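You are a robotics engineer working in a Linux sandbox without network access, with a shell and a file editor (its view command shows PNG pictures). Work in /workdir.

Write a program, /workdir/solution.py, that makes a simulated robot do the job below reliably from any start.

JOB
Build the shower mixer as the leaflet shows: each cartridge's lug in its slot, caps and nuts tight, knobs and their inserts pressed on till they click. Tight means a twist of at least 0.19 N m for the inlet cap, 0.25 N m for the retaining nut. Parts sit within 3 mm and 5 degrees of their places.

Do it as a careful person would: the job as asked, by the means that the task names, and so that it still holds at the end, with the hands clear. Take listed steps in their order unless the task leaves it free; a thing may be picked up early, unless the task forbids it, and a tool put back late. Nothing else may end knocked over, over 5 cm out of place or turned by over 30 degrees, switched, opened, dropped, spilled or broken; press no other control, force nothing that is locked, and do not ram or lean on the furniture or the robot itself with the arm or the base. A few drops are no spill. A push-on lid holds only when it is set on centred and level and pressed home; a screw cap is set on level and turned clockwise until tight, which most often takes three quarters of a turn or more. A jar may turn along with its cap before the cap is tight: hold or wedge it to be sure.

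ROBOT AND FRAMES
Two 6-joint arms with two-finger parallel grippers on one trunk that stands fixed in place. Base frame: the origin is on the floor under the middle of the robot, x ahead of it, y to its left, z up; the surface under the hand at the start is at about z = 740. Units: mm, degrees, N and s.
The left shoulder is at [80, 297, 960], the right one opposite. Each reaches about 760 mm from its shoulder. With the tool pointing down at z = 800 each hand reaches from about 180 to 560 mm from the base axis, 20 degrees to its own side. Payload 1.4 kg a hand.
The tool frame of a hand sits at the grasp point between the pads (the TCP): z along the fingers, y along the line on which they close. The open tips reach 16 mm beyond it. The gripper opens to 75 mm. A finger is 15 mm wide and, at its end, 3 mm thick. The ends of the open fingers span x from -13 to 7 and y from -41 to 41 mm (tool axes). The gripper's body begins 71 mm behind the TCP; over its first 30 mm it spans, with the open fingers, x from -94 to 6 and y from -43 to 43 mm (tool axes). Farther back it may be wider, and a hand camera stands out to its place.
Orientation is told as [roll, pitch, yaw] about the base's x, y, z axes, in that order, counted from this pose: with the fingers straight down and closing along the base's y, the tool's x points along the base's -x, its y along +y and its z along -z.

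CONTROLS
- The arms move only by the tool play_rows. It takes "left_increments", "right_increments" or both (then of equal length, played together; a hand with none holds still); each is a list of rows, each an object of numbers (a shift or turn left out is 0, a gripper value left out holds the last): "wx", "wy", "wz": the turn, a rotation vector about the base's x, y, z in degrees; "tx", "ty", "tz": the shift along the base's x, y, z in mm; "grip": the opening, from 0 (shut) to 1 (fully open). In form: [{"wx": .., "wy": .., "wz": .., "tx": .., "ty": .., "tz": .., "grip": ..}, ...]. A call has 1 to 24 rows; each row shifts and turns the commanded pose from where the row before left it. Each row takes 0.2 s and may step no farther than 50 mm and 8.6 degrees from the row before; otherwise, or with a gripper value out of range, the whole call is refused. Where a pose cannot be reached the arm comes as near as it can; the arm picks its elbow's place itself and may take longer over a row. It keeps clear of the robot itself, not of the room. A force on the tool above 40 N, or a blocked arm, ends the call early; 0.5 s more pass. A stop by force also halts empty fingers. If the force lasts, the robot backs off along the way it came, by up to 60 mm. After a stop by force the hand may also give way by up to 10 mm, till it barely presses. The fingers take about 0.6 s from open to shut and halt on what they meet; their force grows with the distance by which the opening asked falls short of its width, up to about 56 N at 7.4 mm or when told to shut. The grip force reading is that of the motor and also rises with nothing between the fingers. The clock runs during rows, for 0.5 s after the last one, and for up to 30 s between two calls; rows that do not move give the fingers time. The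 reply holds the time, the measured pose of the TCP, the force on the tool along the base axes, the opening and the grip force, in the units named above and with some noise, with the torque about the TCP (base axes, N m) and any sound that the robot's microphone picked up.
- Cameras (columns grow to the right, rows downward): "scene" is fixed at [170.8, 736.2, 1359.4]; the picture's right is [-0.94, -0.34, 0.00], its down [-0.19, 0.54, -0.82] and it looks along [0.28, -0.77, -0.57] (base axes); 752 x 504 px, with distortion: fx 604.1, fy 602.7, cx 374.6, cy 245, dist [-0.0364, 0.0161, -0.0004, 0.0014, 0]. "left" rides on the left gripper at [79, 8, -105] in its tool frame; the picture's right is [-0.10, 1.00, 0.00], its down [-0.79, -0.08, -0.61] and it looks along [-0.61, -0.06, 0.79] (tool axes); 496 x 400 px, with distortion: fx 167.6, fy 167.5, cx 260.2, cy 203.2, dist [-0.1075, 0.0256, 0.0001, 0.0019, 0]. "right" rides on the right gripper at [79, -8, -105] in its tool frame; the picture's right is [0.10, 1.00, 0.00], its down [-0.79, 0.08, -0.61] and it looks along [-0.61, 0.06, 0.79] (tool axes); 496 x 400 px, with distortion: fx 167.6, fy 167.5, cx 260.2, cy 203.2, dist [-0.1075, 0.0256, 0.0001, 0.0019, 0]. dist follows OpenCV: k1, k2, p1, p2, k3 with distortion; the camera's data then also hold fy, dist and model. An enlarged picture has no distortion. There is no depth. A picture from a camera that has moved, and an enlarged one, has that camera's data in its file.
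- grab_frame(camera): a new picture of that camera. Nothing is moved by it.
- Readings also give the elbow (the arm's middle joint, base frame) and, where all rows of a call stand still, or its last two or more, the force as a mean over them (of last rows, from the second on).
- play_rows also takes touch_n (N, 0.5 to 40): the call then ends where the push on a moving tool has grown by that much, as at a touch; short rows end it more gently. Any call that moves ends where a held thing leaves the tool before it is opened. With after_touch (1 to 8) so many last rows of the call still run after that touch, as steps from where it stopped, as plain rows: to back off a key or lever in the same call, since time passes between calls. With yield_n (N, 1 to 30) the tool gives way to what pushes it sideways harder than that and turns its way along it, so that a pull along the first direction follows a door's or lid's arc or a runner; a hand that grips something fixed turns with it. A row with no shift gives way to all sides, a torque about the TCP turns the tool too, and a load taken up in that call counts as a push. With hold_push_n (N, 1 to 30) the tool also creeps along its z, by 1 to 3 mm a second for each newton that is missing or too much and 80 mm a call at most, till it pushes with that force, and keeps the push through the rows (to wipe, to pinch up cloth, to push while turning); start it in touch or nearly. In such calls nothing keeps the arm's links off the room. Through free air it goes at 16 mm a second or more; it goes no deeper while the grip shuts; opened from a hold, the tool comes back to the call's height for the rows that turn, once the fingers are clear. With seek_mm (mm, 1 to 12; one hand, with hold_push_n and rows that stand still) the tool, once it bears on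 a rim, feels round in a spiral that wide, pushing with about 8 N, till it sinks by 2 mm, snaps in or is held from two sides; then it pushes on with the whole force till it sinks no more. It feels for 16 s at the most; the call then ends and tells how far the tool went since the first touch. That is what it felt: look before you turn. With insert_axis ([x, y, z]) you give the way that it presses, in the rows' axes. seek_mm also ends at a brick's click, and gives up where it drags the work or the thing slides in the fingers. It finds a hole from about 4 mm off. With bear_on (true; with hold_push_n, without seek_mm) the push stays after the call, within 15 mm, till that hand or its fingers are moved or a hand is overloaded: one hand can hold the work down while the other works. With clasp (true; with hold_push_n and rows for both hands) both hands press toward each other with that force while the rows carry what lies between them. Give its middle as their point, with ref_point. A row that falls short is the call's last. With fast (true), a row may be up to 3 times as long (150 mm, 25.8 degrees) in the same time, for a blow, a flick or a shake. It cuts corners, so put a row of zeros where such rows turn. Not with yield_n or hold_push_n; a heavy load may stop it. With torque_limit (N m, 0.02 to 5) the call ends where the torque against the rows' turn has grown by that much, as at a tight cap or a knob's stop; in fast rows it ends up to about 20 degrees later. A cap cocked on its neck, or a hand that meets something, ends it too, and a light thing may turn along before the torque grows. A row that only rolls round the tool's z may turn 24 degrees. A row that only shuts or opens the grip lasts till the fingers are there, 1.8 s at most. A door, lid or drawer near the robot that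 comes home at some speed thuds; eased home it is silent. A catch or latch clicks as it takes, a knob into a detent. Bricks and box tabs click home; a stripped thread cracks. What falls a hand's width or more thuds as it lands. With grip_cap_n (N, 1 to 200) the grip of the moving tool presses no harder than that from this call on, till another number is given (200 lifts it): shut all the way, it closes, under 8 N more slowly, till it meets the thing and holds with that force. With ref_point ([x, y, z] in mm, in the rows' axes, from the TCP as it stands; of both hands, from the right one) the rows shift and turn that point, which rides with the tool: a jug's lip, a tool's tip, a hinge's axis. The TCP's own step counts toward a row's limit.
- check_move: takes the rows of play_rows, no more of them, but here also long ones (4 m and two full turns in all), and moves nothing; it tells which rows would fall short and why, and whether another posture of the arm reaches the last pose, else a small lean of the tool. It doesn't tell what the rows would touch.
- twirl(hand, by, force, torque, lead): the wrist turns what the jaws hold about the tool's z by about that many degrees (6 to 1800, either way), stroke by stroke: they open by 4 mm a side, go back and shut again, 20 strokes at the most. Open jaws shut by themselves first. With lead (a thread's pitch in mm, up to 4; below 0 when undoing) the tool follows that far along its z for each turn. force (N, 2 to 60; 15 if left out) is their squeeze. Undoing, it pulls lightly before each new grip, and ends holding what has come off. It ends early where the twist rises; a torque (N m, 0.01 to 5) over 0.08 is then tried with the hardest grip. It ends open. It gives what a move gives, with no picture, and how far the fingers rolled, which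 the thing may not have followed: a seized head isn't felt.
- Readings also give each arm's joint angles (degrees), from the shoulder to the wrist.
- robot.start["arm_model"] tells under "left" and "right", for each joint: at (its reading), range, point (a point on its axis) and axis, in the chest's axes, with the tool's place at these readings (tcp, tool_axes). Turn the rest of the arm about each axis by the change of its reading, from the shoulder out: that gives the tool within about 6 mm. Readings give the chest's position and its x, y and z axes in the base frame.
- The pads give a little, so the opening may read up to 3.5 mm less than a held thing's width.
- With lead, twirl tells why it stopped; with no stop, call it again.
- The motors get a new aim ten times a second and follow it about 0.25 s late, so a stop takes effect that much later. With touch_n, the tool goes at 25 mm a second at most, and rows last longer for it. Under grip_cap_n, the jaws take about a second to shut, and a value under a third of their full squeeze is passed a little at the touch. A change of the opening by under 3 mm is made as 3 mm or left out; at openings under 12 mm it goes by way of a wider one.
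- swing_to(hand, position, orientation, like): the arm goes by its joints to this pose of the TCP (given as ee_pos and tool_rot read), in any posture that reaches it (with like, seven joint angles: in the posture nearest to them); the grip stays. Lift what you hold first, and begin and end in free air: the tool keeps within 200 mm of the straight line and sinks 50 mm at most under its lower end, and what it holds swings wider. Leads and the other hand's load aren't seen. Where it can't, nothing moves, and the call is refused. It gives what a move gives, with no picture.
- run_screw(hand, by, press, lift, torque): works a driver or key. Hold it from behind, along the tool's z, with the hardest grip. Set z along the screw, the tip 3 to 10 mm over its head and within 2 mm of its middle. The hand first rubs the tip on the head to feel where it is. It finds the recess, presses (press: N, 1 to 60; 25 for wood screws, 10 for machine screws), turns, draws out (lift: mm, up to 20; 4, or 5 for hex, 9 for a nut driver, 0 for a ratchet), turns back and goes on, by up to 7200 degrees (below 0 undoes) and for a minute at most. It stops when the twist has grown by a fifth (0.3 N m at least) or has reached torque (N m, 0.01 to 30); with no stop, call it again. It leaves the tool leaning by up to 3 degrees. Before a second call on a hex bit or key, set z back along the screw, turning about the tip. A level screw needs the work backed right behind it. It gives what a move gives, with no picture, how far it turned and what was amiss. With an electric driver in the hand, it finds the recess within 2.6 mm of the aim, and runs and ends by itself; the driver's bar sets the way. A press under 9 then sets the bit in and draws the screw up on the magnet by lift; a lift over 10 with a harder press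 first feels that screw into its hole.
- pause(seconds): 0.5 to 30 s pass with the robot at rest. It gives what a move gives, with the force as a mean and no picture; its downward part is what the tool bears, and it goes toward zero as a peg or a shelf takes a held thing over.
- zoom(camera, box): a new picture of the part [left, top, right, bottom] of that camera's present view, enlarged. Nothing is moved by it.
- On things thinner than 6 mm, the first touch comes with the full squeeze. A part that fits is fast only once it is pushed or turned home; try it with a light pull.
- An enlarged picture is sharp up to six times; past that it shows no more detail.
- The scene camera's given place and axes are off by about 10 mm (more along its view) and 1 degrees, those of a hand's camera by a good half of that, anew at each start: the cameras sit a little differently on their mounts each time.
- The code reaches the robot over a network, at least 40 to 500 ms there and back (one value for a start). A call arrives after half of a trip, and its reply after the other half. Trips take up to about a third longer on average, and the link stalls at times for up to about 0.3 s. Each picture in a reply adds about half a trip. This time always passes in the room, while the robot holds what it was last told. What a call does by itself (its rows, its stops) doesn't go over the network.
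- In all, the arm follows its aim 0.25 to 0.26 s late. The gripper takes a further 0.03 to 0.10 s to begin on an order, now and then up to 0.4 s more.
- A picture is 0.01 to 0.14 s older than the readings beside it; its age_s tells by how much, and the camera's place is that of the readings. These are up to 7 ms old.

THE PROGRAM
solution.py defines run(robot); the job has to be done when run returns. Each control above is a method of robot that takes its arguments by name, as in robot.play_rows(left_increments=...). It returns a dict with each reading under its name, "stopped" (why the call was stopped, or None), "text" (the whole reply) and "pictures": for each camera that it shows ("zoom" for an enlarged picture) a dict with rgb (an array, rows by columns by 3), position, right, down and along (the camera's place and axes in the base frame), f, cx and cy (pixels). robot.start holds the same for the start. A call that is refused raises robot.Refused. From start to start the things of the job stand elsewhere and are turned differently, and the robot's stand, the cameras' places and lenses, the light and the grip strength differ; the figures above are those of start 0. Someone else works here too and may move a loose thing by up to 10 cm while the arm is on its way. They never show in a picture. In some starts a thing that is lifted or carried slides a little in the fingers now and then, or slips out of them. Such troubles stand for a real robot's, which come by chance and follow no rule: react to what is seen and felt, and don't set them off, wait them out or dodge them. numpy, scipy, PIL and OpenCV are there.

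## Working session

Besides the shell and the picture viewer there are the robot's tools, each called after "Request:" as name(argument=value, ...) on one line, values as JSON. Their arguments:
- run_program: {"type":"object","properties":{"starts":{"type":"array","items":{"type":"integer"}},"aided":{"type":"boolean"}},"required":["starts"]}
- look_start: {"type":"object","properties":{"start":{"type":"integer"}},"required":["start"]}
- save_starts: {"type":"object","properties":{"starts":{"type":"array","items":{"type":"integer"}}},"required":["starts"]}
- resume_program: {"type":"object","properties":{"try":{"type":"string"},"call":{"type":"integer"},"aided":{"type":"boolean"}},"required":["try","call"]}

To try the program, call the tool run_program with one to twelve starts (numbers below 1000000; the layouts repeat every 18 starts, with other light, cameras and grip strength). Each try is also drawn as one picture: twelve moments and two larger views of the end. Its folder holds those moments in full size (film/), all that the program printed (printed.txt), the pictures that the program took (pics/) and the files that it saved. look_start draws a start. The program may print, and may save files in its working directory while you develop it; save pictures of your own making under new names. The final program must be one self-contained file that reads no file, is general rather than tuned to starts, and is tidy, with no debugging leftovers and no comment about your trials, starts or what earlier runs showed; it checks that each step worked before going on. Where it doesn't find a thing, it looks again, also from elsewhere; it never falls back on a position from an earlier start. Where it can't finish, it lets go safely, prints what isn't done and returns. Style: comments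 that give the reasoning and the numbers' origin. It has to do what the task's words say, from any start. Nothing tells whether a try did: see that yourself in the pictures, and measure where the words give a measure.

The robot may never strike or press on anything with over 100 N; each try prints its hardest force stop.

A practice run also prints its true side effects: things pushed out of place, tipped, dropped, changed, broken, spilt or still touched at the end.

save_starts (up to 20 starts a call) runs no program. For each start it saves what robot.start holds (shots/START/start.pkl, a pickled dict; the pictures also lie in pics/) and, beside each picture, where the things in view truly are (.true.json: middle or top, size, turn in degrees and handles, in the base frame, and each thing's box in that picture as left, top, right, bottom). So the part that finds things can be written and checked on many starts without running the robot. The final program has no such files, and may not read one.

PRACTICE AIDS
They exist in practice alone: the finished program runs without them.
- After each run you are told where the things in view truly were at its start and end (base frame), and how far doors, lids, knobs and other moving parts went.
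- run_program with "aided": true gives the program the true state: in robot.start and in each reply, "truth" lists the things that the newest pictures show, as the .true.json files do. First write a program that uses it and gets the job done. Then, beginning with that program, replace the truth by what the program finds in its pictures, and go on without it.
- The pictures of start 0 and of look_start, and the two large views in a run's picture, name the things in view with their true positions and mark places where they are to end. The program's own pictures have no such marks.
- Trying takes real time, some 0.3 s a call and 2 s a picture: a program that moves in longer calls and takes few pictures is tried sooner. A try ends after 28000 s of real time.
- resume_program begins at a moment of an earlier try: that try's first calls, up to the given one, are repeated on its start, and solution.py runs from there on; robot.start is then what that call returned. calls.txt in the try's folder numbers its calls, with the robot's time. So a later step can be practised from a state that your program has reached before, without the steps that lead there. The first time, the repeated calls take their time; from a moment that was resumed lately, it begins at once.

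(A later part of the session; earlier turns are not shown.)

```bash
cd /workdir; cat src/07_skills.py
```

```text
# ---------------------------------------------------------------------------------------------
# Handling the parts.
# ---------------------------------------------------------------------------------------------

class Moved(Trouble):
    """A loose part is not where it was."""


class Step:
    """A part's place on the mixer, as heights of its foot on the axis at y.

    At `rim` it first meets its place, at `caught` it has surely gone in, at `seat` it is home.
    `host` is the kind of part that it goes on, where that can stand a little off the axis.
    """

    def __init__(self, kind, y, rim, caught, seat, host=None, twist=None):
        self.kind, self.y, self.rim, self.caught, self.seat = kind, y, rim, caught, seat
        self.host, self.twist = host, twist

    def at(self, z):
        return np.array([0.0, self.y, z])


STEM_TOP = 106.3
# The leaflet's steps in its order. The heights follow from the parts' measures.
STEPS = [Step(VALVE, y, INLET_TOP, 53, 26) for y in (INLET_Y, -INLET_Y)]
STEPS += [Step(FILTER, y, INLET_TOP, 53, 41) for y in (INLET_Y, -INLET_Y)]
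STEPS += [Step(CAP, y, INLET_TOP, 54, 49.3, twist=0.19) for y in (INLET_Y, -INLET_Y)]
STEPS += [Step(THERMOSTAT, SEAT_Y, SEAT_TOP, 61, 26.3), Step(DIVERTER, -SEAT_Y, SEAT_TOP, 61, 38)]
STEPS += [Step(NUT, y, SEAT_TOP, 62, 57.4, twist=0.25) for y in (SEAT_Y, -SEAT_Y)]
STEPS += [Step(RING, SEAT_Y, STEM_TOP, 103, 70.3, THERMOSTAT)]
STEPS += [Step(SLEEVE, y, 70.1, 67, 48.5) for y in (SEAT_Y, -SEAT_Y)]
STEPS += [Step(PLATE, 0, 90.2, 87.5, 74.3, SLEEVE),
          Step(HEAT_KNOB, SEAT_Y, STEM_TOP, 105, 91, THERMOSTAT),
          Step(FLOW_KNOB, -SEAT_Y, STEM_TOP, 105, 91, DIVERTER),
          Step(RED_INSERT, SEAT_Y, 122.6, 121, 116, HEAT_KNOB),
          Step(BLUE_INSERT, -SEAT_Y, 117, 115.4, 110.4, FLOW_KNOB)]

# How far aside of where its place seems a part is aimed on each try.
AIMS = (0, 0, 0.8, -0.8, 1.6, -1.6)
ROUGHLY = (2, 2, 2.5)
SHORT, PRESS = 2.5, 5
SWEEP = [(out, 0, 0) for out in np.linspace(1.5, 9, 6)]
SWEEP += [(9 - 1.5 * k, 2.5 * np.sin(k * np.pi / 2), 0.8 * k) for k in range(1, 9)]
SWEEP += [(out, 0, 6.4) for out in (-1, 1, 3, 5)]
HOVER = 6           # the gap at which a part is lined up with its place
PUSHES = (16, 22, 28, 33, 37)   # push fits take up to 25 N, the joints' friction up to 12 more
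PITCH = 1.6         # of both threads: they sink 4.7 mm in three turns


class Fitter(Bench):

    # Taking hold and letting go.

    def zero_in(self, hand, part, doubt):
        """A close look at a loose part, which also tells the hand its height over the table.

        Where something hides the part from here, the hand goes by the things around it.
        """
        cover = self.cover_for(part)
        if part.kind is not PLATE and share_shown(hand.view_from(hand.tool), part, cover) < 0.6:
            around = part.pose.p + corners_of((-90, -70, 0), (20, 70, 60))
            picture = hand.look(around)
            fit = hand.sight(picture, cover, Pose(), around.mean(0), spread_of(0.7, 0.2))
            log(' see around', fit.support, fit.count, fit.twist)  #D
            snap(picture, [(cover, fit.pose)], 'around')  #D
            if fit.support > SURE:
                hand.learn(fit)
            return True
        picture = hand.look(part.box(4 * doubt) if part.kind is not PLATE else
                            part.pose(corners_of((-40, -75, 0), (40, 75, 9))))
        fit = hand.sight(picture, part.kind.shape, part.pose, part.pose.p,
                         spread_of((doubt, doubt, 0.1), (0.1, 0.1, doubt / 2)), 3, cover)
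        log(' see', part.kind.name, fit.support, fit.twist)  #D
        snap(picture, [(part.kind.shape, fit.pose)], 'see %.2f' % fit.support)  #D
        if fit.support < SURE:
            return False
        part.pose = on_foot(hand.learn(fit))
        return True

    def pick(self, move):
        """Takes a loose part from the table, looking again at each stage of the way."""
        hand, part, kind = move.hand, move.part, move.part.kind
        turn = move.first - (yaw_of(part.pose) if kind is PLATE else 0)

        def grasp(gap=0.0):
            yaw = turn + (yaw_of(part.pose) if kind is PLATE else 0)
            return grasp_pose(part.pose.p + gap * EZ, kind.hold, yaw, move.lean)

        hand.open(kind.opening)
        view = self.vantage(hand, part, move.first)
        self.travel(hand, view)
        if not self.review(hand, part.pose.p):
            raise Moved()
        self.travel(hand, hand.within_reach(grasp(kind.height - kind.hold + 25)))
        found = self.zero_in(hand, part, 5)
        if found:
            hand.go(grasp(10))
            found = self.zero_in(hand, part, 2)
        if found:
            hand.steer(grasp(5), ROUGHLY)
            hand.steer(grasp())
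            log(' down', grasp().twist_to(hand.tool), hand.force)  #D
            standing = upright(part.pose.p, yaw_of(grasp()))
            found = hand.shut(kind)
            log(' shut', hand.width, hand.reply[hand.side + '_gripper_force'])  #D
        self.loose.remove(part)
        if not found:
            hand.open(kind.opening)
            self.travel(hand, view)
            self.review(hand, part.pose.p)
            raise Moved()
        hand.load, hand.held = part, hand.tool.inverse() @ standing
        hand.held.p[1] = 0      # the fingers centre it
        self.rise(hand, 35)
        self.check_hold(hand)

    def check_hold(self, hand, picture=None):
        """Measures anew how the part sits in the fingers, since it may have slid."""
        kind, tool = hand.load.kind, hand.tool
        if not -5 < hand.width - kind.width < 3:
            raise Trouble(f"the {kind.name} has slipped out of the fingers")
        part = Part(kind, hand.load_pose)
        picture = picture or hand.look(part.box(8))
        tool = hand.tool
        turn = np.kron(np.eye(2), tool.R)
        fits = [Fit([picture], kind.shape, tool @ hand.held, turn @ spread @ turn.T,
                    part.pose(kind.hold * EZ), self.mixer()).search(tries).refine()
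                for spread, tries in ((spread_of((1, 0.5, 1), 0.05), 1),
                                      (spread_of((4, 0.6, 4), (2, 8, 2)), 5))]
        fit = fits[int(fits[1].support > fits[0].support + 0.04)]
        log(' hold', fits[0].support, fits[1].support, turn.T @ fit.twist, hand.width)  #D
        if fit is fits[1]: snap(picture, [(kind.shape, fit.pose)], 'SLID')  #D
        if fit.support < SURE - 0.1:
            raise Trouble(f"the {kind.name} is not seen in the fingers")
        hand.held = tool.inverse() @ fit.pose

    def let_go(self, hand, kind, top):
        """Opens, and rises till the fingertips are over the height `top`."""
        hand.open(kind.opening)
        hand.load = None
        self.rise(hand, max(0, top + 28 - hand.tool.p[2]))

    def put_down(self, hand, spot, yaw):
        part = hand.load
        self.travel(hand, hand.carrying(spot + 20 * EZ, yaw))
        self.check_hold(hand)
        hand.steer(hand.carrying(spot + 6 * EZ, yaw), ROUGHLY)
        hand.slide(hand.carrying(spot - 2 * EZ, yaw), step=2.5, rest=1)
        part.pose = on_foot(hand.load_pose)
        self.let_go(hand, part.kind, part.kind.height)
        self.loose.append(part)

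    def shift(self, move, spot):
        log('SHIFT', move.part.kind.name, move.hand.side, move.lean, move.first, move.last, move.strain, spot)  #D
        self.pick(move)
        self.put_down(move.hand, spot, move.last)

    def fetch(self, step):
        """Gets a part for this step into a hand that can put it on. Gives the move.

        Where no one hand reaches both ends, or only awkwardly, the part is set down between the
        arms first. Where another part stands in the way of the hand, that is moved.
        """
        goal = Pose(step.at(step.rim))
        for _ in range(8):
            parts = [part for part in self.loose if part.kind is step.kind]
            if not parts:
                self.look_for(step.kind)
                continue
            # Of two alike, the one further to that side is taken.
            part = max(parts, key=lambda part: part.pose.p[1] * np.sign(step.y))
            move = self.plan_move(part, goal)
            strain, first_move, spot = self.plan_shift(part, goal) if move.strain > 8 else (np.inf,) * 3
            try:
                if strain + 4 < move.strain:
                    self.shift(first_move, spot)
                elif move.strain < np.inf:
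                    log('PICK', part.kind.name, part.pose.p, move.hand.side, move.lean, move.first, move.last, move.strain)  #D
                    self.pick(move)
                    return move
                else:
                    self.clear_way(part)
            except Moved:
                log('MOVED')  #D
                continue
        raise Trouble(f"the {step.kind.name} could not be picked up")

    def clear_way(self, part):
        for other in sorted(self.loose, key=lambda other: np.linalg.norm(other.pose.p - part.pose.p)):
            if other is not part and self.plan_move(part, part.pose, [other]).strain < np.inf:
                strain, move, spot = self.plan_shift(other)
                if strain < np.inf:
                    return self.shift(move, spot)
        raise Trouble(f"no hand can get at the {part.kind.name}")

    def clear_behind(self):
        """Brings forward what stands behind the body, before the growing mixer walls it in."""
        for part in list(self.loose):
            x, y, _ = part.pose.p
            if x > 40 and abs(y) < 175 and part.kind is not THERMOSTAT:
                strain, move, spot = self.plan_shift(part)
                if strain < np.inf:
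                    self.shift(move, spot)

    def take_hold(self, hand, part, yaw, lean):
        """Grips a part that is on the mixer."""
        kind = part.kind
        hand.open(kind.opening)
        hand.held = grasp_pose(np.zeros(3), kind.hold, 0, lean).inverse()
        self.travel(hand, hand.carrying(part.pose.p + 18 * EZ, yaw))
        self.fix(hand, self.surroundings(part.pose.p, kind), shape_of([part], edges=False))
        hand.steer(hand.carrying(part.pose.p + 6 * EZ, yaw), ROUGHLY)
        hand.steer(hand.carrying(part.pose.p, yaw))
        if not hand.shut(kind):
            raise Trouble(f"the {kind.name} is not between the fingers")

    # Setting a part on its place.

    @staticmethod
    def surroundings(foot, kind):
        """What a picture has to hold: the part, and enough of the mixer to place the camera."""
        half, middle = (115, 0) if kind is PLATE else (48, foot[1] - 12 * np.sign(foot[1]))
        return corners_of((-30, middle - half, max(foot[2] - 55, 15)),
                          (25, middle + half, foot[2] + min(kind.height, 40)))

    def look_at_place(self, hand):
        """One picture tells both where the mixer is and how the part sits in the fingers."""
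        part = Part(hand.load.kind, hand.load_pose)
        picture = self.fix(hand, self.surroundings(part.pose.p, part.kind), shape_of([part], edges=False))
        self.check_hold(hand, picture)
        snap(picture, [(self.mixer(), Pose()), (part.kind.shape, hand.load_pose)], 'place')  #D
        return picture

    def line_up(self, hand, foot, yaw):
        """Holds the part just over a point, where the shoulder's arc will lower it onto it."""
        for look in range(4):
            arc = hand.rates(hand.held.p)[1]
            before = hand.load_pose.p
            hand.steer(hand.carrying(foot + HOVER * arc / arc[2], yaw), (1.2, 0.35, 2), hand.held.p, arc)
            # After more than a small correction, the joints' play may hide a new error.
            if look and np.linalg.norm(hand.load_pose.p - before) < 1:
                break
            self.look_at_place(hand)
            log(' hover', hand.load_pose.p - foot - arc / arc[2] * (hand.load_pose.p - foot)[2], hand.load_pose.p[2] - foot[2], tilt_of(hand.load_pose))  #D

    def centre_of(self, hand, step, picture):
        """The point on the table under the place's true middle. Stems lean and sleeves float."""
        hosts = [part for part in self.fitted if part.kind is step.host]
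        cover = shape_of([Part(step.kind, hand.load_pose)] + [p for p in self.fitted if p not in hosts])
        for host in hosts:
            fit = Fit([picture], host.kind.shape, host.pose, spread_of((0.6, 0.6, 0.3), (0.8, 0.8, 0.1)),
                      host.pose.p, cover).search().refine()
            log(' host', fit.support, fit.twist, fit.pose(host.kind.height * EZ))  #D
            if fit.support > SURE:
                host.pose = fit.pose
        tops = [host.pose(host.kind.height * EZ) for host in hosts] or [step.at(0)]
        return np.mean(tops, axis=0) * (1, 1, 0)

    def set_on(self, hand, step, yaw):
        """Gets the part started in its place. Gives the point under its axis.

        A picture tells the part's direction from the camera far better than its distance. So the
        part is set down short of its place and dragged over it. Where it has not dropped in, it
        ends well beyond, which a picture does tell.
        """
        entry = STEM_TOP if step.kind in (NUT, SLEEVE, PLATE) else step.rim
        self.travel(hand, hand.carrying(step.at(entry + 26), yaw))
        centre = self.centre_of(hand, step, self.look_at_place(hand))
        if step.kind is NUT:        # its hole clears the stem by under 4 mm
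            self.line_up(hand, centre + entry * EZ, yaw)
            hand.slide(hand.carrying(centre + (step.rim + HOVER + 5) * EZ, yaw))
        inward = hand.inward(centre)
        for aside in AIMS:
            self.line_up(hand, centre + SHORT * inward + aside * np.cross(inward, EZ) + step.rim * EZ, yaw)
            hand.sweep(hand.held.p, hand.load_pose.p[2] - step.rim + PRESS, SWEEP)
            frame = np.c_[-inward, np.cross(inward, EZ), EZ]  #D
            log(' swept', (hand.load_pose.p - centre) @ frame, hand.lag, truth(step))  #D
            part = Part(step.kind, hand.load_pose)
            eye = self.fix(hand, self.surroundings(part.pose.p, step.kind), shape_of([part], edges=False)).camera.p
            miss = hand.load_pose.p - centre - step.caught * EZ
            beyond = miss @ unit(np.cross(hand.load_pose.p - eye, np.cross(inward, EZ)))
            log(' SET', step.kind.name, aside, miss @ frame, 'beyond', beyond, hand.force, tilt_of(hand.load_pose), truth(step))  #D
            if beyond < 2 and not G.miss:
                return centre
            self.rise(hand, HOVER + 6)
        raise Trouble(f"the {step.kind.name} would not go into its place")

    def lower(self, hand, step, centre):
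        """Takes a loosely fitting part as far down as the fingers can go with it."""
        if step.kind in (RING, SLEEVE):
            hand.slide(hand.carrying(centre + (step.seat + 1) * EZ, yaw_of(hand.tool)), rest=1)
            log(' lowered', hand.load_pose.p, hand.force)  #D

    def press(self, hand, step, centre, depth, forces=PUSHES):
        """Pushes ever harder till the part clicks or is down to a depth. Tells whether it clicked."""
        yaw = yaw_of(hand.tool)
        for force in forces:
            z = hand.load_pose.p[2]
            heights = np.linspace(z, min(z, depth), max(4, int((z - depth) / 3)))
            hand.push([hand.carrying(centre + height * EZ, yaw) for height in heights], force, centre)
            heard = [line for line in hand.reply["text"].lower().splitlines() if "heard" in line]
            log(' push', force, hand.load_pose.p - centre, hand.force, heard, hand.width, truth(step))  #D
            if any("snap" in line or "click" in line for line in heard):
                return True
            if step.host is None and hand.load_pose.p[2] < depth + 1.5:
                break
        return False

    # Turning.

    def swing(self, hand, foot, yaw, step=5.0, **options):
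        """Turns the hand about the upright through a foot. Gives why it stopped."""
        start = yaw_of(hand.tool)
        yaws = np.linspace(start, yaw, int(abs(yaw - start) / step) + 2)
        return hand.follow([hand.carrying(foot, yaw) for yaw in yaws], **options)

    def regrip(self, hand, kind, foot, yaw):
        hand.open(kind.opening)
        self.swing(hand, foot, yaw, step=7.5)
        if not hand.shut(kind):
            raise Trouble(f"the {kind.name} is not between the fingers")

    def tighten(self, step, part):
        """Screws a cap or nut down stroke by stroke. Tells whether it is tight.

        A stop a little over the twist asked for tells that the thread has bottomed. It counts
        only when a new grip, with twice that twist, hardly turns it further.
        """
        hand, lean, first, last = self.plan_turning(part)
        log('TURN', hand.side, lean, first, last)  #D
        part.pose = Pose(step.at(part.pose.p[2]))
        self.take_hold(hand, part, first, lean)
        z, turned, bottomed, tight = part.pose.p[2], 0.0, False, False
        while not tight and turned < 1800:
            before = yaw_of(hand.tool)
            stopped = self.swing(hand, step.at(z - 1), last, step=3 if bottomed else 4.5, rest=2,
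                                 torque_limit=step.twist * (2.1 if bottomed else 1.25))
            stroke = before - yaw_of(hand.tool)
            log('  stroke', stroke, turned + stroke, hand.load_pose.p, hand.torque, stopped and stopped[:30])  #D
            tight = bottomed and bool(stopped) and stroke < 30
            turned, bottomed = turned + max(stroke, 20), bool(stopped)
            z = max(step.seat, z - PITCH * stroke / 360)
            if not tight:
                self.regrip(hand, step.kind, step.at(z), first - 20 * bottomed)
        self.let_go(hand, step.kind, z + step.kind.height if step.kind is CAP else STEM_TOP)
        return tight

    def find_lug(self, hand, step):
        """The direction in which a cartridge's orange lug points, or None if it is hidden."""
        part = Part(step.kind, Pose(step.at(hand.load_pose.p[2])))
        picture = self.fix(hand, self.surroundings(part.pose.p + 15 * EZ, step.kind),
                           shape_of([part], edges=False))
        pose = Fit([picture], step.kind.shape, part.pose, spread_of((0.5, 0.5, 2), (1, 1, 0.1)),
                   step.at(SEAT_TOP), self.mixer()).search().refine().pose
        top = LUG_TOP[step.kind]
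        marks = np.array([(x, y, top + z) for x, z in ((14.4, 0), (15.7, -1.5), (15.7, -4.5))
                          for y in (-2, -1, 0, 1, 2)])
        angles = np.arange(-180, 180)
        points = np.vstack([upright((0, 0, 0), angle)(marks) for angle in angles])
        seen = ~step.kind.shape.hides(points, pose.inverse()(picture.camera.p))
        tints = picture.tints_at(pose(points))
        orange = np.clip((tints[:, 0] - 0.27) / 0.15, 0, 1) * (tints[:, 1] > 0.15)
        scores = (orange * (seen & picture.shows(pose(points)))).reshape(len(angles), -1).sum(1)
        snap(picture, [(step.kind.shape, pose)], 'lug')  #D
        stash(picture, hand, 'lug', step=STEPS.index(step), truth=truth(step))  #D
        log(' lug', angles[scores.argmax()], scores.max(), pose.p, truth(step))  #D
        if scores.max() < 2:
            return None
        weights = np.maximum(scores - scores.max() / 2, 0)
        return np.degrees(np.angle(weights @ np.exp(1j * np.radians(angles))))

    def seat_cartridge(self, step, part):
        """Turns a cartridge in its bore till the lug is over the slot, then pushes it home."""
        hand, lean, first, last = self.plan_turning(part)
        log('TURN', hand.side, lean, first, last)  #D
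        part.pose = Pose(step.at(part.pose.p[2]))
        self.take_hold(hand, part, (first + last) / 2, lean)
        misses = iter((0, 3, -3, 6, -6))
        aim = SLOT + next(misses)
        for _ in range(16):
            lug, foot, yaw = self.find_lug(hand, step), step.at(hand.load_pose.p[2]), yaw_of(hand.tool)
            turn = 90 if lug is None else wrap(aim - lug)
            if abs(turn) < 2:
                self.press(hand, step, step.at(0), step.seat, PUSHES[1:4])
                miss = next(misses, None)
                if hand.load_pose.p[2] < step.seat + 3 or miss is None:
                    break
                aim = SLOT + miss
                continue
            if not last <= yaw + turn <= first:
                # Gripped anew so that the stroke ends where the arm pushes best: in the middle.
                yaw = np.clip((first + last) / 2 - turn, last, first)
                self.regrip(hand, step.kind, foot, yaw)
            self.swing(hand, foot, np.clip(yaw + turn, last, first), step=4, rest=1)
        self.let_go(hand, step.kind, STEM_TOP + 10)


SLOT = 180          # the slots face the robot; 8 mm wide for a 5 mm lug, they allow 5 degrees
LUG_TOP = {THERMOSTAT: 37.0, DIVERTER: 25.5}
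LUG_HEIGHT = 7.5
```

```bash
cd /workdir; cat src/08_job.py
```

```text
# ---------------------------------------------------------------------------------------------
# The job.
# ---------------------------------------------------------------------------------------------

class Job(Fitter):

    @staticmethod
    def in_the_inlet(picture, step):
        """Finds a valve or filter, which has sunk too far to show edges, by the brass it hides."""
        eye, best, found = picture.camera.p, 0.03 if step.kind is VALVE else 0.33, None
        mouth = np.mgrid[-11:11:0.4, -11:11:0.4, 0:1].reshape(3, -1).T
        radii = np.linalg.norm(mouth, axis=1)
        mouth, radii = mouth[radii < 10.4] + step.at(INLET_TOP), radii[radii < 10.4]
        plastic = picture.tints_at(mouth)[:, :2].sum(1) < 0.1       # brass is far redder than blue
        ends = mouth + 0.3 * (mouth - eye) * (radii < INLET_BORE)[:, None]      # on down the bore
        for z in np.arange(step.seat - 1, INLET_TOP, 0.5):
            part = Part(step.kind, Pose(step.at(z)))
            score = np.sum(2.0 * plastic[shape_of([part]).hides(ends, eye)] - 1) / len(mouth)
            if score > best:
                # The dark gap round it makes it seem a millimetre higher than it is.
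                best, found = score, Part(step.kind, Pose(step.at(z - 1)))
        log(' depth', best, found and found.pose.p, truth(step))  #D
        return found

    def inspect(self, step):
        """Looks how the part sits on its place. Gives it, or None if it is not there."""
        nearer = self.hands[int(step.y < 0)]
        first = nearer if step.kind is VALVE else self.busy or nearer
        return self.look_on(first, step, 0) or self.look_on(nearer, step, 25 * nearer.outward)

    def look_on(self, hand, step, turn):
        kind = step.kind
        top = step.rim + kind.height if abs(step.y) > 50 else max(step.seat + kind.height, STEM_TOP) + 15
        height = 205 if kind is VALVE else top + 15     # only a steep view sees down the inlet
        hand.open(max(kind.opening, 45))
        self.travel(hand, hand.within_reach(
            grasp_pose(step.at(0), height, hand.heading(step.at(0)) + turn, 28)))
        swept = shape_of([Part(kind, Pose(step.at(z))) for z in (step.seat, step.rim)], edges=False)
        picture = self.fix(hand, self.surroundings(step.at(step.seat + 15), kind)
                           + (kind in (THERMOSTAT, DIVERTER, VALVE)) * 25 * EZ,
                           None if kind in (VALVE, FILTER) else swept)
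        stash(picture, hand, 'inspect', step=STEPS.index(step), truth=truth(step), fitted=[(p.pose.p, p.pose.R) for p in self.fitted])  #D
        if kind in (VALVE, FILTER):
            return self.in_the_inlet(picture, step)
        mixer, best = self.mixer(), (0.0, None)
        for z in np.linspace(step.seat, step.rim, int((step.rim - step.seat) / 4) + 2):
            fit = Fit([picture], kind.shape, Pose(step.at(z)), spread_of((0.4, 0.4, 2), (3, 3, 0.5)),
                      step.at(z + kind.height / 2), mixer).search().refine()
            part = Part(kind, fit.pose)
            colour = 1 if kind in (THERMOSTAT, DIVERTER, SLEEVE) else colour_match(picture, part, mixer)
            if fit.support * colour > best[0]:
                best = (fit.support * colour, part)
        log(' inspect', best[0], best[1] and best[1].pose.p - step.at(step.seat), best[1] and tilt_of(best[1].pose), truth(step))  #D
        snap(picture, [(kind.shape, best[1].pose)] if best[1] else [], 'inspect %.2f' % best[0])  #D
        return best[1] if best[0] > SURE else None

    def nudge(self, step, part):
        """Taps down, with the shut fingers, a loosely fitting part that has stuck on its way."""
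        kind = step.kind
        points = corners_of((0, -70, 9), (0, 70, 9)) if kind is PLATE else kind.patch
        points = part.pose(kind.patch * (2.1, 2.1, 1) if kind is SLEEVE else points)
        point, over = points[points[:, 2].argmax()], 4
        if kind in (VALVE, FILTER):     # from as high as it can stand, to flush with the rim
            point, over = step.at(INLET_TOP), kind.height + 2
        hand = min(self.hands, key=lambda hand: np.linalg.norm(point - hand.stand(FOOT[hand.side])))
        lean = next((lean for lean in sorted(LEANS) if hand.reaches(
            hand.angles_for(grasp_pose(point, 0, hand.heading(point), lean)), 25)), LEANS[-1])
        axes = tool_axes(hand.heading(point), lean)
        touch = Pose(point - axes @ (7, 0, 16), axes)
        hand.play_rows([{"grip": 0.0}], grip_cap_n=10)
        self.travel(hand, touch.shifted((over + 12) * EZ))
        hand.steer(touch.shifted(over * EZ), (0.8, 0.8, 2))
        hand.slide(touch.shifted(-2 * EZ), step=2)
        hand.push([hand.tool] * 3, 8, point)
        self.rise(hand, 30)

    def bring(self, step):
        """Fetches a part and sets it on. Tells whether it clicked."""
        move = self.fetch(step)
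        hand, kind, clicked = move.hand, step.kind, False
        centre = self.set_on(hand, step, move.last)
        if kind in LUG_TOP:
            self.press(hand, step, centre, step.seat + LUG_HEIGHT + 4, PUSHES[:4])
        elif kind in CLICKING:
            clicked = self.press(hand, step, centre, step.seat)
        elif step.twist:
            # The thread is started before the fingers let go.
            self.swing(hand, centre + (step.rim - 8) * EZ, move.last - 25, rest=1, torque_limit=0.3)
            log(' started', hand.load_pose.p - centre, truth(step))  #D
        else:
            self.lower(hand, step, centre)
        top = hand.load_pose.p[2] + kind.height
        self.let_go(hand, kind, max(top, STEM_TOP) if abs(step.y) < 50 else top)
        return clicked

    def finish(self, step, part):
        """Works on a part that is on its place but not yet home. Tells whether it is made fast."""
        if step.twist:
            return self.tighten(step, part)
        if step.kind in CLICKING:
            hand, lean, first, last = self.plan_turning(part)
            self.take_hold(hand, part, (first + last) / 2, lean)
            self.press(hand, step, part.pose.p * (1, 1, 0), step.seat, PUSHES[2:])
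            self.let_go(hand, step.kind, step.rim + step.kind.height)
            return True
        if step.kind in LUG_TOP:
            self.seat_cartridge(step, part)
        else:
            self.nudge(step, part)
        return False

    def recover(self):
        """Gets the working hand empty and clear after a trouble."""
        hand = self.busy
        if hand.load and hand.width > hand.load.kind.width - 5:
            self.rise(hand, 45)
            spot = self.free_spot(hand)
            self.put_down(hand, spot, hand.heading(spot))
        else:
            hand.load = None
            hand.open(hand.width + 16)
            self.rise(hand, 50)

    def free_spot(self, hand):
        spots = np.mgrid[-230:-80:15, -200:201:15, 0:1].reshape(3, -1).T.astype(float)
        free = np.minimum(self.obstacles().distance(spots + 5 * EZ), 70)
        return spots[np.argmax(free - np.linalg.norm(spots - hand.stand((400, hand.outward * 80, 740)), axis=1) / 8)]

    def do(self, step):
        part, fast, reason = None, False, "it did not go home"
        for attempt in range(8):
            if attempt == 4: raise RuntimeError('dev stop')  #D
            try:
                fast = self.finish(step, part) if part else self.bring(step)
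            except Trouble as trouble:
                log('TROUBLE', trouble, truth(step))  #D
                reason = str(trouble)
                self.recover()
            part = self.inspect(step)
            if part and (fast or not (step.twist or step.kind in CLICKING)):
                slack = 12 if step.kind is VALVE else 1.7
                if part.pose.p[2] < step.seat + slack and tilt_of(part.pose) < 4:
                    self.fitted.append(part)
                    return
        raise Trouble(reason)

    def build(self):
        pictures = []
        for hand in self.get_ready():
            pictures += self.scan(hand)
        self.take_stock(pictures)
        self.carry_on()

    def carry_on(self):
        for step in STEPS[len(self.fitted):]:
            checkpoint(self)  #D
            if step.kind is THERMOSTAT:
                with suppress(Moved):
                    self.clear_behind()
            self.do(step)
        self.park(self.busy)


CLICKING = (HEAT_KNOB, FLOW_KNOB, RED_INSERT, BLUE_INSERT)


def run(robot):
    return dev_run(robot)  #D
    job = Job(robot)
    job.build()
```

```bash
cd /workdir; cat src/04_hand.py
```

```text
# ---------------------------------------------------------------------------------------------
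# A hand: what its readings truly mean, and how to get it somewhere.
# ---------------------------------------------------------------------------------------------

FULL_WIDTH, FINGERTIP = 75.0, 16 * EZ
ROW_SHIFT, ROW_TURN, CALL_ROWS = 45.0, 8.0, 24      # a little inside play_rows' limits
ROW_KEYS = ("tx", "ty", "tz", "wx", "wy", "wz")
# Turned faster than this a row, a joint swings on for seconds, by far more than it reads.
JOINT_STEP = 5.0
# How far each joint trails its command through friction, in degrees.
JOINT_LAG = np.array([0.18, 0.9, 0.65, 0.45, 0.33, 0.3])
# The joints' stiffness in N m a degree (80 and 10 N m a radian), from their give under load.
STIFFNESS = np.radians([80, 80, 80, 10, 10, 10])
# The play in the joints, in degrees, and over how much joint travel it changes.
SLACK, SLACK_MEMORY = np.array([0.15, 0.2, 0.2, 0.3, 0.35, 0.35]), 15.0


class Trouble(Exception):
    """A step did not go as it should."""


def camera_of(picture):
    axes = np.array([picture["right"], picture["down"], picture["along"]]).T
    return Pose(picture["position"], Rotation.from_matrix(axes).as_matrix())


class Hand:
    """One arm with its gripper and camera.

    The readings are off by centimetres and degrees, so a Kalman filter learns their errors from
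    every look at something known: an offset, a sag under gravity and a slack for each joint,
    and where the robot stands in the body's frame. `tool` and all goals are in that frame.
    """

    def __init__(self, robot, side):
        self.robot, self.side = robot, side
        self.outward = 1 if side == "left" else -1
        self.lens, self.wood = robot.start["pictures"][side], np.zeros(3)
        self._read(robot.start)
        self.command = self.reading
        self.load, self.held = None, None       # the part in the fingers, and its pose in the tool
        self.given_mount = self.mount = self.reading.inverse() @ camera_of(self.lens)
        ranges = np.array(robot.start["arm_model"][side]["range"])[[0, 1, 3, 4, 5, 6]]
        self.limits = ranges - 90.0 * (np.arange(6) == 4)[:, None]
        self.stand = Pose((0, 0, -740))     # the base frame in the body's frame
        self.errors = np.zeros(24)
        self.slack_at = self.angles
        self.doubt = self.first_doubt()

    def first_doubt(self):
        """The joints may be off by degrees, but together leave the fingertips within millimetres."""
        information = np.diag(1 / np.r_[[3.0] * 6, [0.6] * 6, SLACK, 25, 25, 3, 0.4, 0.4, 4] ** 2)
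        for p, yaw, lean in (((350, 300, 950), 0, 0), ((550, 100, 800), -30, 30)):
            pose = Pose(p * np.array([1, self.outward, 1]), tool_axes(self.outward * yaw, lean))
            q = arm_angles(self.side, pose)
            slopes = np.array([self.true_tool(q, e / 100).p - self.true_tool(q).p
                               for e in np.eye(24)[:12]]) * 100
            information[:12, :12] += slopes @ slopes.T / 7.0 ** 2
        return np.linalg.inv(information)

    def _read(self, reply):
        side = self.side
        turn = Rotation.from_euler("xyz", reply[side + "_tool_rot"], degrees=True).as_matrix()
        self.reading = Pose(reply[side + "_ee_pos"], turn @ TOOL_DOWN)
        self.width = reply[side + "_width"]
        self.force = np.array(reply[side + "_wrist_force"])
        self.torque = np.array(reply[side + "_torque"])

    @property
    def angles(self):
        return arm_angles(self.side, self.reading)

    @property
    def lag(self):
        """How far each joint's command is ahead of its reading."""
        return arm_angles(self.side, self.command) - self.angles

    # From readings to the truth and back.

    def _slack_kept(self, q):
        return np.exp(-np.abs(q - self.slack_at).max() / SLACK_MEMORY)

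    def true_tool(self, q, errors=None):
        offset, sag, slack, stand = (self.errors if errors is None else errors).reshape(4, 6)
        points, axes, tool = arm_chain(self.side, q)
        # Rough weights in N (upper arm, forearm, wrist, hand) and how many joints carry each.
        loads = [((points[1] + points[2]) / 2, 10, 2), ((points[2] + points[3]) / 2, 10, 3),
                 (points[3], 4, 4), (points[4], 4, 5), (points[4] + 70 * tool.R[:, 2], 7, 6)]
        torque = np.zeros(6)
        for centre, weight, joints in loads:
            arm, axis = (centre - points[:joints]) / 1000, axes[:joints]
            torque[:joints] += weight * (arm[:, 0] * axis[:, 1] - arm[:, 1] * axis[:, 0])
        tool = arm_chain(self.side, q + offset + sag * torque + slack * self._slack_kept(q))[2]
        return (self.stand @ tool).moved(stand, np.zeros(3))

    @property
    def tool(self):
        return self.true_tool(self.angles)

    def angles_for(self, goal):
        """The joint readings at which the tool truly is at the goal."""
        to_base = self.stand.inverse()
        reading = wanted = to_base @ goal
        for _ in range(3):
            q = arm_angles(self.side, reading)
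            reading = arm_chain(self.side, q)[2] @ (to_base @ self.true_tool(q)).inverse() @ wanted
        return arm_angles(self.side, reading)

    def reaches(self, q, bend=24.0):
        """Whether the joints have room to correct there. A straighter elbow is hard to steer."""
        return (q[2] > ELBOW_STRAIGHT + bend
                and np.all((q > self.limits[:, 0] + 5) & (q < self.limits[:, 1] - 5)))

    def inward(self, point):
        """The level direction from a point toward the arm's foot."""
        return unit((self.stand(FOOT[self.side]) - point) * (1, 1, 0))

    def heading(self, point):
        """The tool's yaw at which it reaches straight out to a point."""
        x, y, _ = -self.inward(point)
        return np.degrees(np.arctan2(y, x))

    def within_reach(self, pose):
        """The pose, drawn toward the arm's foot as far as is needed to reach it."""
        for _ in range(100):
            if self.angles_for(pose)[2] > ELBOW_STRAIGHT + 22:
                break
            pose = pose.shifted(4 * self.inward(pose.p))
        return pose

    def carrying(self, foot, yaw):
        """The tool's pose at which what it holds stands upright there."""
        return upright(foot, yaw) @ self.held.inverse()

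    @property
    def load_pose(self):
        return self.tool @ self.held

    # Looking.

    def _zoom(self, local):
        """An enlarged picture that just holds these points, given in the camera's frame."""
        lens = self.lens
        flat = local[:, :2] / np.maximum(local[:, 2], 0.5 * np.abs(local[:, :2]).max(1))[:, None]
        r2 = (flat * flat).sum(1, keepdims=True)
        uv = lens["f"] * flat * (1 + lens["dist"][0] * r2 + lens["dist"][1] * r2 * r2)
        uv += (lens["cx"], lens["cy"])
        size = np.array(lens["rgb"].shape[1::-1])
        half = size / 2 * np.clip((np.ptp(uv, axis=0) / size).max(), 1 / 6, 1)
        middle = np.clip((uv.min(0) + uv.max(0)) / 2, half, size - half)
        box = [int(round(v)) for v in np.r_[middle - half, middle + half]]
        data = self.robot.zoom(camera=self.side, box=box)["pictures"]["zoom"]
        self.reading = camera_of(data) @ self.given_mount.inverse()
        fingers = Shape().add(gripper_shape(self.width), self.mount.inverse(), edges=False)
        return Picture(data, self.tool @ self.mount, fingers, self.wood)

    def look(self, points):
        """A picture of these points, with its camera placed in the body's frame."""
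        return self._zoom((self.tool @ self.mount).inverse()(points))

    def view_from(self, tool):
        """A blank picture with the camera's whole view from a pose, to judge what would show."""
        fingers = Shape().add(gripper_shape(self.width), self.mount.inverse(), edges=False)
        return Picture(self.lens, tool @ self.mount, fingers)

    def find_camera(self):
        """Finds how the camera sits on the gripper, from the outline of the fingers."""
        self.mount, covariance = self.given_mount, spread_of(7, 0.7)
        for width, reach in ((FULL_WIDTH, 62), (24.0, 34)):
            self.open(width)
            tips = corners_of((-10, -reach, -5), (20, reach, 30))
            picture = self._zoom(self.mount.inverse()(tips))
            picture.camera, picture.fingers = self.mount, Shape()
            fit = Fit([picture], gripper_shape(self.width), Pose(), covariance, self.mount.p)
            fit.search(5 if width == FULL_WIDTH else 1).refine((8, 5, 3, 2, 1.2))
            self.mount = fit.pose.inverse() @ self.mount
            covariance = np.linalg.inv(fit.prior + fit.information) + spread_of(0.3, 0.1)
        self.open(FULL_WIDTH)
        log('camera', fit.support, self.given_mount.twist_to(self.mount))  #D
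        return fit.support

    def sight(self, picture, shape, pose, pivot, own=0.0, tries=1, cover=None):
        """Fits a shape to a picture taken from where the hand is.

        `own` is the covariance of the shape's pose about the pivot; the camera's is added to it.
        """
        q = self.angles
        kept = np.ones(24)
        kept[12:18] = self._slack_kept(q)
        self.errors, self.doubt = self.errors * kept, self.doubt * np.outer(kept, kept)
        self.doubt[12:18, 12:18] += np.diag(SLACK ** 2 * (1 - kept[12:18] ** 2))
        self.slack_at = q
        # An error of the hand shows as the opposite twist of what it sees.
        tool, at = self.true_tool(q), Pose(pivot)
        slopes = 100 * np.array([at.twist_to(tool @ self.true_tool(q, self.errors + e / 100).inverse() @ at)
                                 for e in np.eye(24)]).T
        # Blur and highlights make a shape look turned, the more so from afar.
        distance = np.linalg.norm(at.p - picture.camera.p)
        covariance = slopes @ self.doubt @ slopes.T + own + spread_of(distance / 700, distance / 600)
        fit = Fit([picture], shape, pose, covariance, at.p, cover)
        fit.gain = self.doubt @ slopes.T @ fit.prior
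        return fit.search(tries).refine((7, 4, 2.5, 1.6, 1.1) if tries > 1 else (4, 2.5, 1.6, 1.1))

    def learn(self, fit):
        """Takes over the share of a fit's twist that is the hand's error. Gives the shape's pose."""
        before = self.tool
        left = np.linalg.inv(fit.prior + fit.information)
        self.errors = self.errors + fit.gain @ fit.twist
        self.doubt = self.doubt - fit.gain @ (fit.covariance - left) @ fit.gain.T
        change = self.tool @ before.inverse()
        for picture in fit.pictures:
            picture.camera = change @ picture.camera
        return change @ fit.pose

    # Moving.

    def play(self, commands=(), rest=0, **options):
        """Plays commanded base-frame poses, then rows that stand still. Gives why it stopped."""
        rows = []
        for command in commands:
            twist = self.command.twist_to(command)
            count = int(max(np.linalg.norm(twist[:3]) / ROW_SHIFT,
                            np.linalg.norm(twist[3:]) / ROW_TURN)) + 1
            rows += [dict(zip(ROW_KEYS, map(float, twist / count)))] * count
            self.command = command
        return self.play_rows(rows + [{}] * rest, **options)

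    def play_rows(self, rows, **options):
        for first in range(0, len(rows), CALL_ROWS):
            self.reply = self.robot.play_rows(
                **{self.side + "_increments": rows[first:first + CALL_ROWS]}, **options)
            self._read(self.reply)
            if self.reply["stopped"]:
                log('  STOP', self.side, self.reply["stopped"], self.force, self.torque)  #D
                self.command = self.reading
                return self.reply["stopped"]
        return None

    def play_angles(self, path, rest=0, **options):
        return self.play([arm_chain(self.side, q)[2] for q in path], rest, **options)

    def take_up_sag(self, lag):
        """In free air: counts what lies between reading and command, beyond this lag, as sag.

        Rows are increments, so shifting the command that is kept here cancels the sag.
        """
        self.command = arm_chain(self.side, self.angles + lag)[2]

    def open(self, width, **options):
        self.play_rows([{"grip": float(np.clip(width / FULL_WIDTH, 0, 1))}], **options)

    def shut(self, kind):
        """Grips. The pads give a little, so the opening reads up to 3.5 mm less than the part."""
        self.play_rows([{"grip": 0.0}], grip_cap_n=kind.squeeze)
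        return -5 < self.width - kind.width < 3

    def route(self, goals):
        """The tool's poses on a way through the goals that sweeps round the arm's foot."""
        foot = self.stand(FOOT[self.side])
        poses, here = [], self.tool
        for goal in goals:
            a, b = here.p - foot, goal.p - foot
            sweep = wrap(np.degrees(np.arctan2(b[1], b[0]) - np.arctan2(a[1], a[0])))
            twist = here.twist_to(goal.moved(np.r_[0, 0, 0, 0, 0, -sweep], foot))
            whole = here.twist_to(goal)
            count = int(max(np.linalg.norm(whole[:3]) / 38, np.linalg.norm(whole[3:]) / 7)) + 1
            poses += [here.moved(share * twist).moved(np.r_[0, 0, 0, 0, 0, share * sweep], foot)
                      for share in np.arange(1, count + 1) / count]
            here = goal
        return poses

    def go(self, *goals):
        """Moves through free air, to within about a centimetre."""
        corners, path = [self.angles] + [self.angles_for(pose) for pose in self.route(goals)], []
        for a, b in zip(corners, corners[1:]):
            path += list(np.linspace(a, b, int(np.abs(b - a).max() / JOINT_STEP) + 2)[1:])
        lag = np.zeros(6)
        for change in np.diff([corners[0], *path], axis=0):
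            lag = np.clip(lag + change, -JOINT_LAG, JOINT_LAG)
        if self.play_angles(path, rest=2):
            raise Trouble(f"the {self.side} arm was stopped on its way")
        self.take_up_sag(lag)

    def rates(self, tip):
        """How a point of the tool moves for a degree of each joint."""
        q = self.angles
        return 10 * np.array([self.true_tool(q + e / 10)(tip) - self.true_tool(q)(tip) for e in np.eye(6)])

    def inch(self, change):
        """Turns joints by small angles in free air, rather too little than too far.

        A joint first has to cross its friction; one that has stuck is wound up further. The
        others are unwound, or the jerk would shake them loose.
        """
        q, lag, way = self.angles, self.lag, np.sign(change)
        ahead = np.where(way, way * np.maximum(way * lag, 0.8 * JOINT_LAG) + 0.85 * change, 0.3 * lag)
        rows = int(np.abs(ahead - lag).max() / 2) + 2
        if self.play_angles(q + np.linspace(lag, ahead, rows)[1:], rest=1):
            raise Trouble(f"the {self.side} arm was stopped on its way")
        moved = (self.angles - q) * way > 0.4
        self.take_up_sag(np.where(moved, (self.lag + way * JOINT_LAG) / 2, self.lag))

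    def steer(self, goal, within=(0.8, 0.8, 1.2), tip=FINGERTIP, line=EZ):
        """Corrects by the readings till a point of the tool lies on a line through its goal.

        `within` are the errors allowed along the arm's reach, across it and in height. The big
        joints slip in jerks of a millimetre or two, so the last of the error is left to the
        wrist, at the cost of a degree of tilt.
        """
        inward, line = self.inward(goal(tip)), line / line[2]
        for tries in range(20):
            within = np.array(within) * (1.1 if tries > 5 else 1)
            miss, rates = goal(tip) - self.tool(tip), self.rates(tip)
            askew = np.linalg.norm(self.tool.twist_to(goal)[3:])
            off = np.abs(np.linalg.solve(np.c_[inward, np.cross(EZ, inward), line], miss)) > within
            if not off.any() and askew < 2:
                log('   steered', tries, miss, askew)  #D
                return
            pitch, swing, left = np.linalg.solve(np.c_[rates[3], rates[4], line], miss)
            wrist = np.array([0, 0, 0, pitch * off[0], swing * off[1], 0])
            if off[:2].any() and abs(left if off[0] else miss[2]) < within[2] \
                    and np.abs(wrist).max() < 1 and askew < 1.8:
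                self.inch(wrist)
            elif askew < 1.2:
                arm = np.linalg.solve(rates[:3].T, miss)
                self.inch(np.r_[arm * (np.abs(arm) * np.linalg.norm(rates[:3], axis=1) > 0.9), 0, 0, 0])
            else:
                self.inch(self.angles_for(goal) - self.angles)
        log('   UNSTEERED', miss, askew)  #D
        if np.linalg.norm(goal(tip) - self.tool(tip)) > 8:
            raise Trouble(f"the {self.side} arm does not get where it is sent")

    def sweep(self, tip, down, path):
        """Lowers a point of the tool, then drags it about with a push of a few newtons.

        The shoulder alone lowers it, so on an arc that friction cannot bend. The wrist, which is
        soft and gives way where it is held, carries it along the path: (outward, aside, down).
        """
        rates, inward = self.rates(tip), self.inward(self.tool(tip))
        start = self.angles + 0.3 * self.lag
        start[1] = self.angles[1] + JOINT_LAG[1]
        lowered = start + np.eye(6)[1] * down / -rates[1][2]
        dragged = np.tile(lowered, (len(path), 1))
        dragged[:, [1, 3, 4]] += np.linalg.solve(
            rates[[1, 3, 4]].T, np.c_[-inward, np.cross(inward, EZ), -EZ] @ np.transpose(path)).T
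        self.play_angles([*np.linspace(start, lowered, int(down / 2.5) + 2), *dragged], rest=1)

    def follow(self, poses, **options):
        """Moves through close poses, each joint's command running ahead by its lag."""
        path = np.array([self.angles_for(pose) for pose in poses])
        ways = np.diff(path, axis=0) * min(len(path) - 1, 5)
        return self.play_angles(path[1:] + JOINT_LAG * np.clip(ways / 0.2, -1, 1), **options)

    def slide(self, goal, step=4.0, **options):
        """Moves straight and slowly."""
        here = self.tool
        twist = here.twist_to(goal)
        count = int(max(np.linalg.norm(twist[:3]) / step, np.linalg.norm(twist[3:]) / 7)) + 1
        return self.follow([here.moved(twist * k / count) for k in range(count + 1)], **options)

    def push(self, poses, force, point):
        """Presses straight down at a point while the tool passes through the poses.

        A command far below would slide the soft arm sideways. Instead each joint is wound up by
        just the torque that this force and its friction ask of it. The force is taken off again within the call,
        since an arm that ends a call short of its command counts as blocked.
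        """
        rise, fall = np.linspace(0, force, 7)[1:], np.linspace(force, 0, 5)[1:]
        poses = [poses[0]] * len(rise) + list(poses) + [poses[-1]] * len(fall)
        forces = np.r_[rise, [force] * (len(poses) - len(rise) - len(fall)), fall]
        path = []
        for pose, newtons in zip(poses, forces):
            q = self.angles_for(pose)
            points, axes, tool = arm_chain(self.side, q)
            to_base = tool @ pose.inverse()
            moments = np.cross((to_base(point) - points) / 1000, -newtons * to_base.R[:, 2])
            windup = (axes * moments).sum(1) / STIFFNESS
            path.append(q + windup + np.clip(windup, -JOINT_LAG, JOINT_LAG))
        return self.play_angles(path, rest=1)
```

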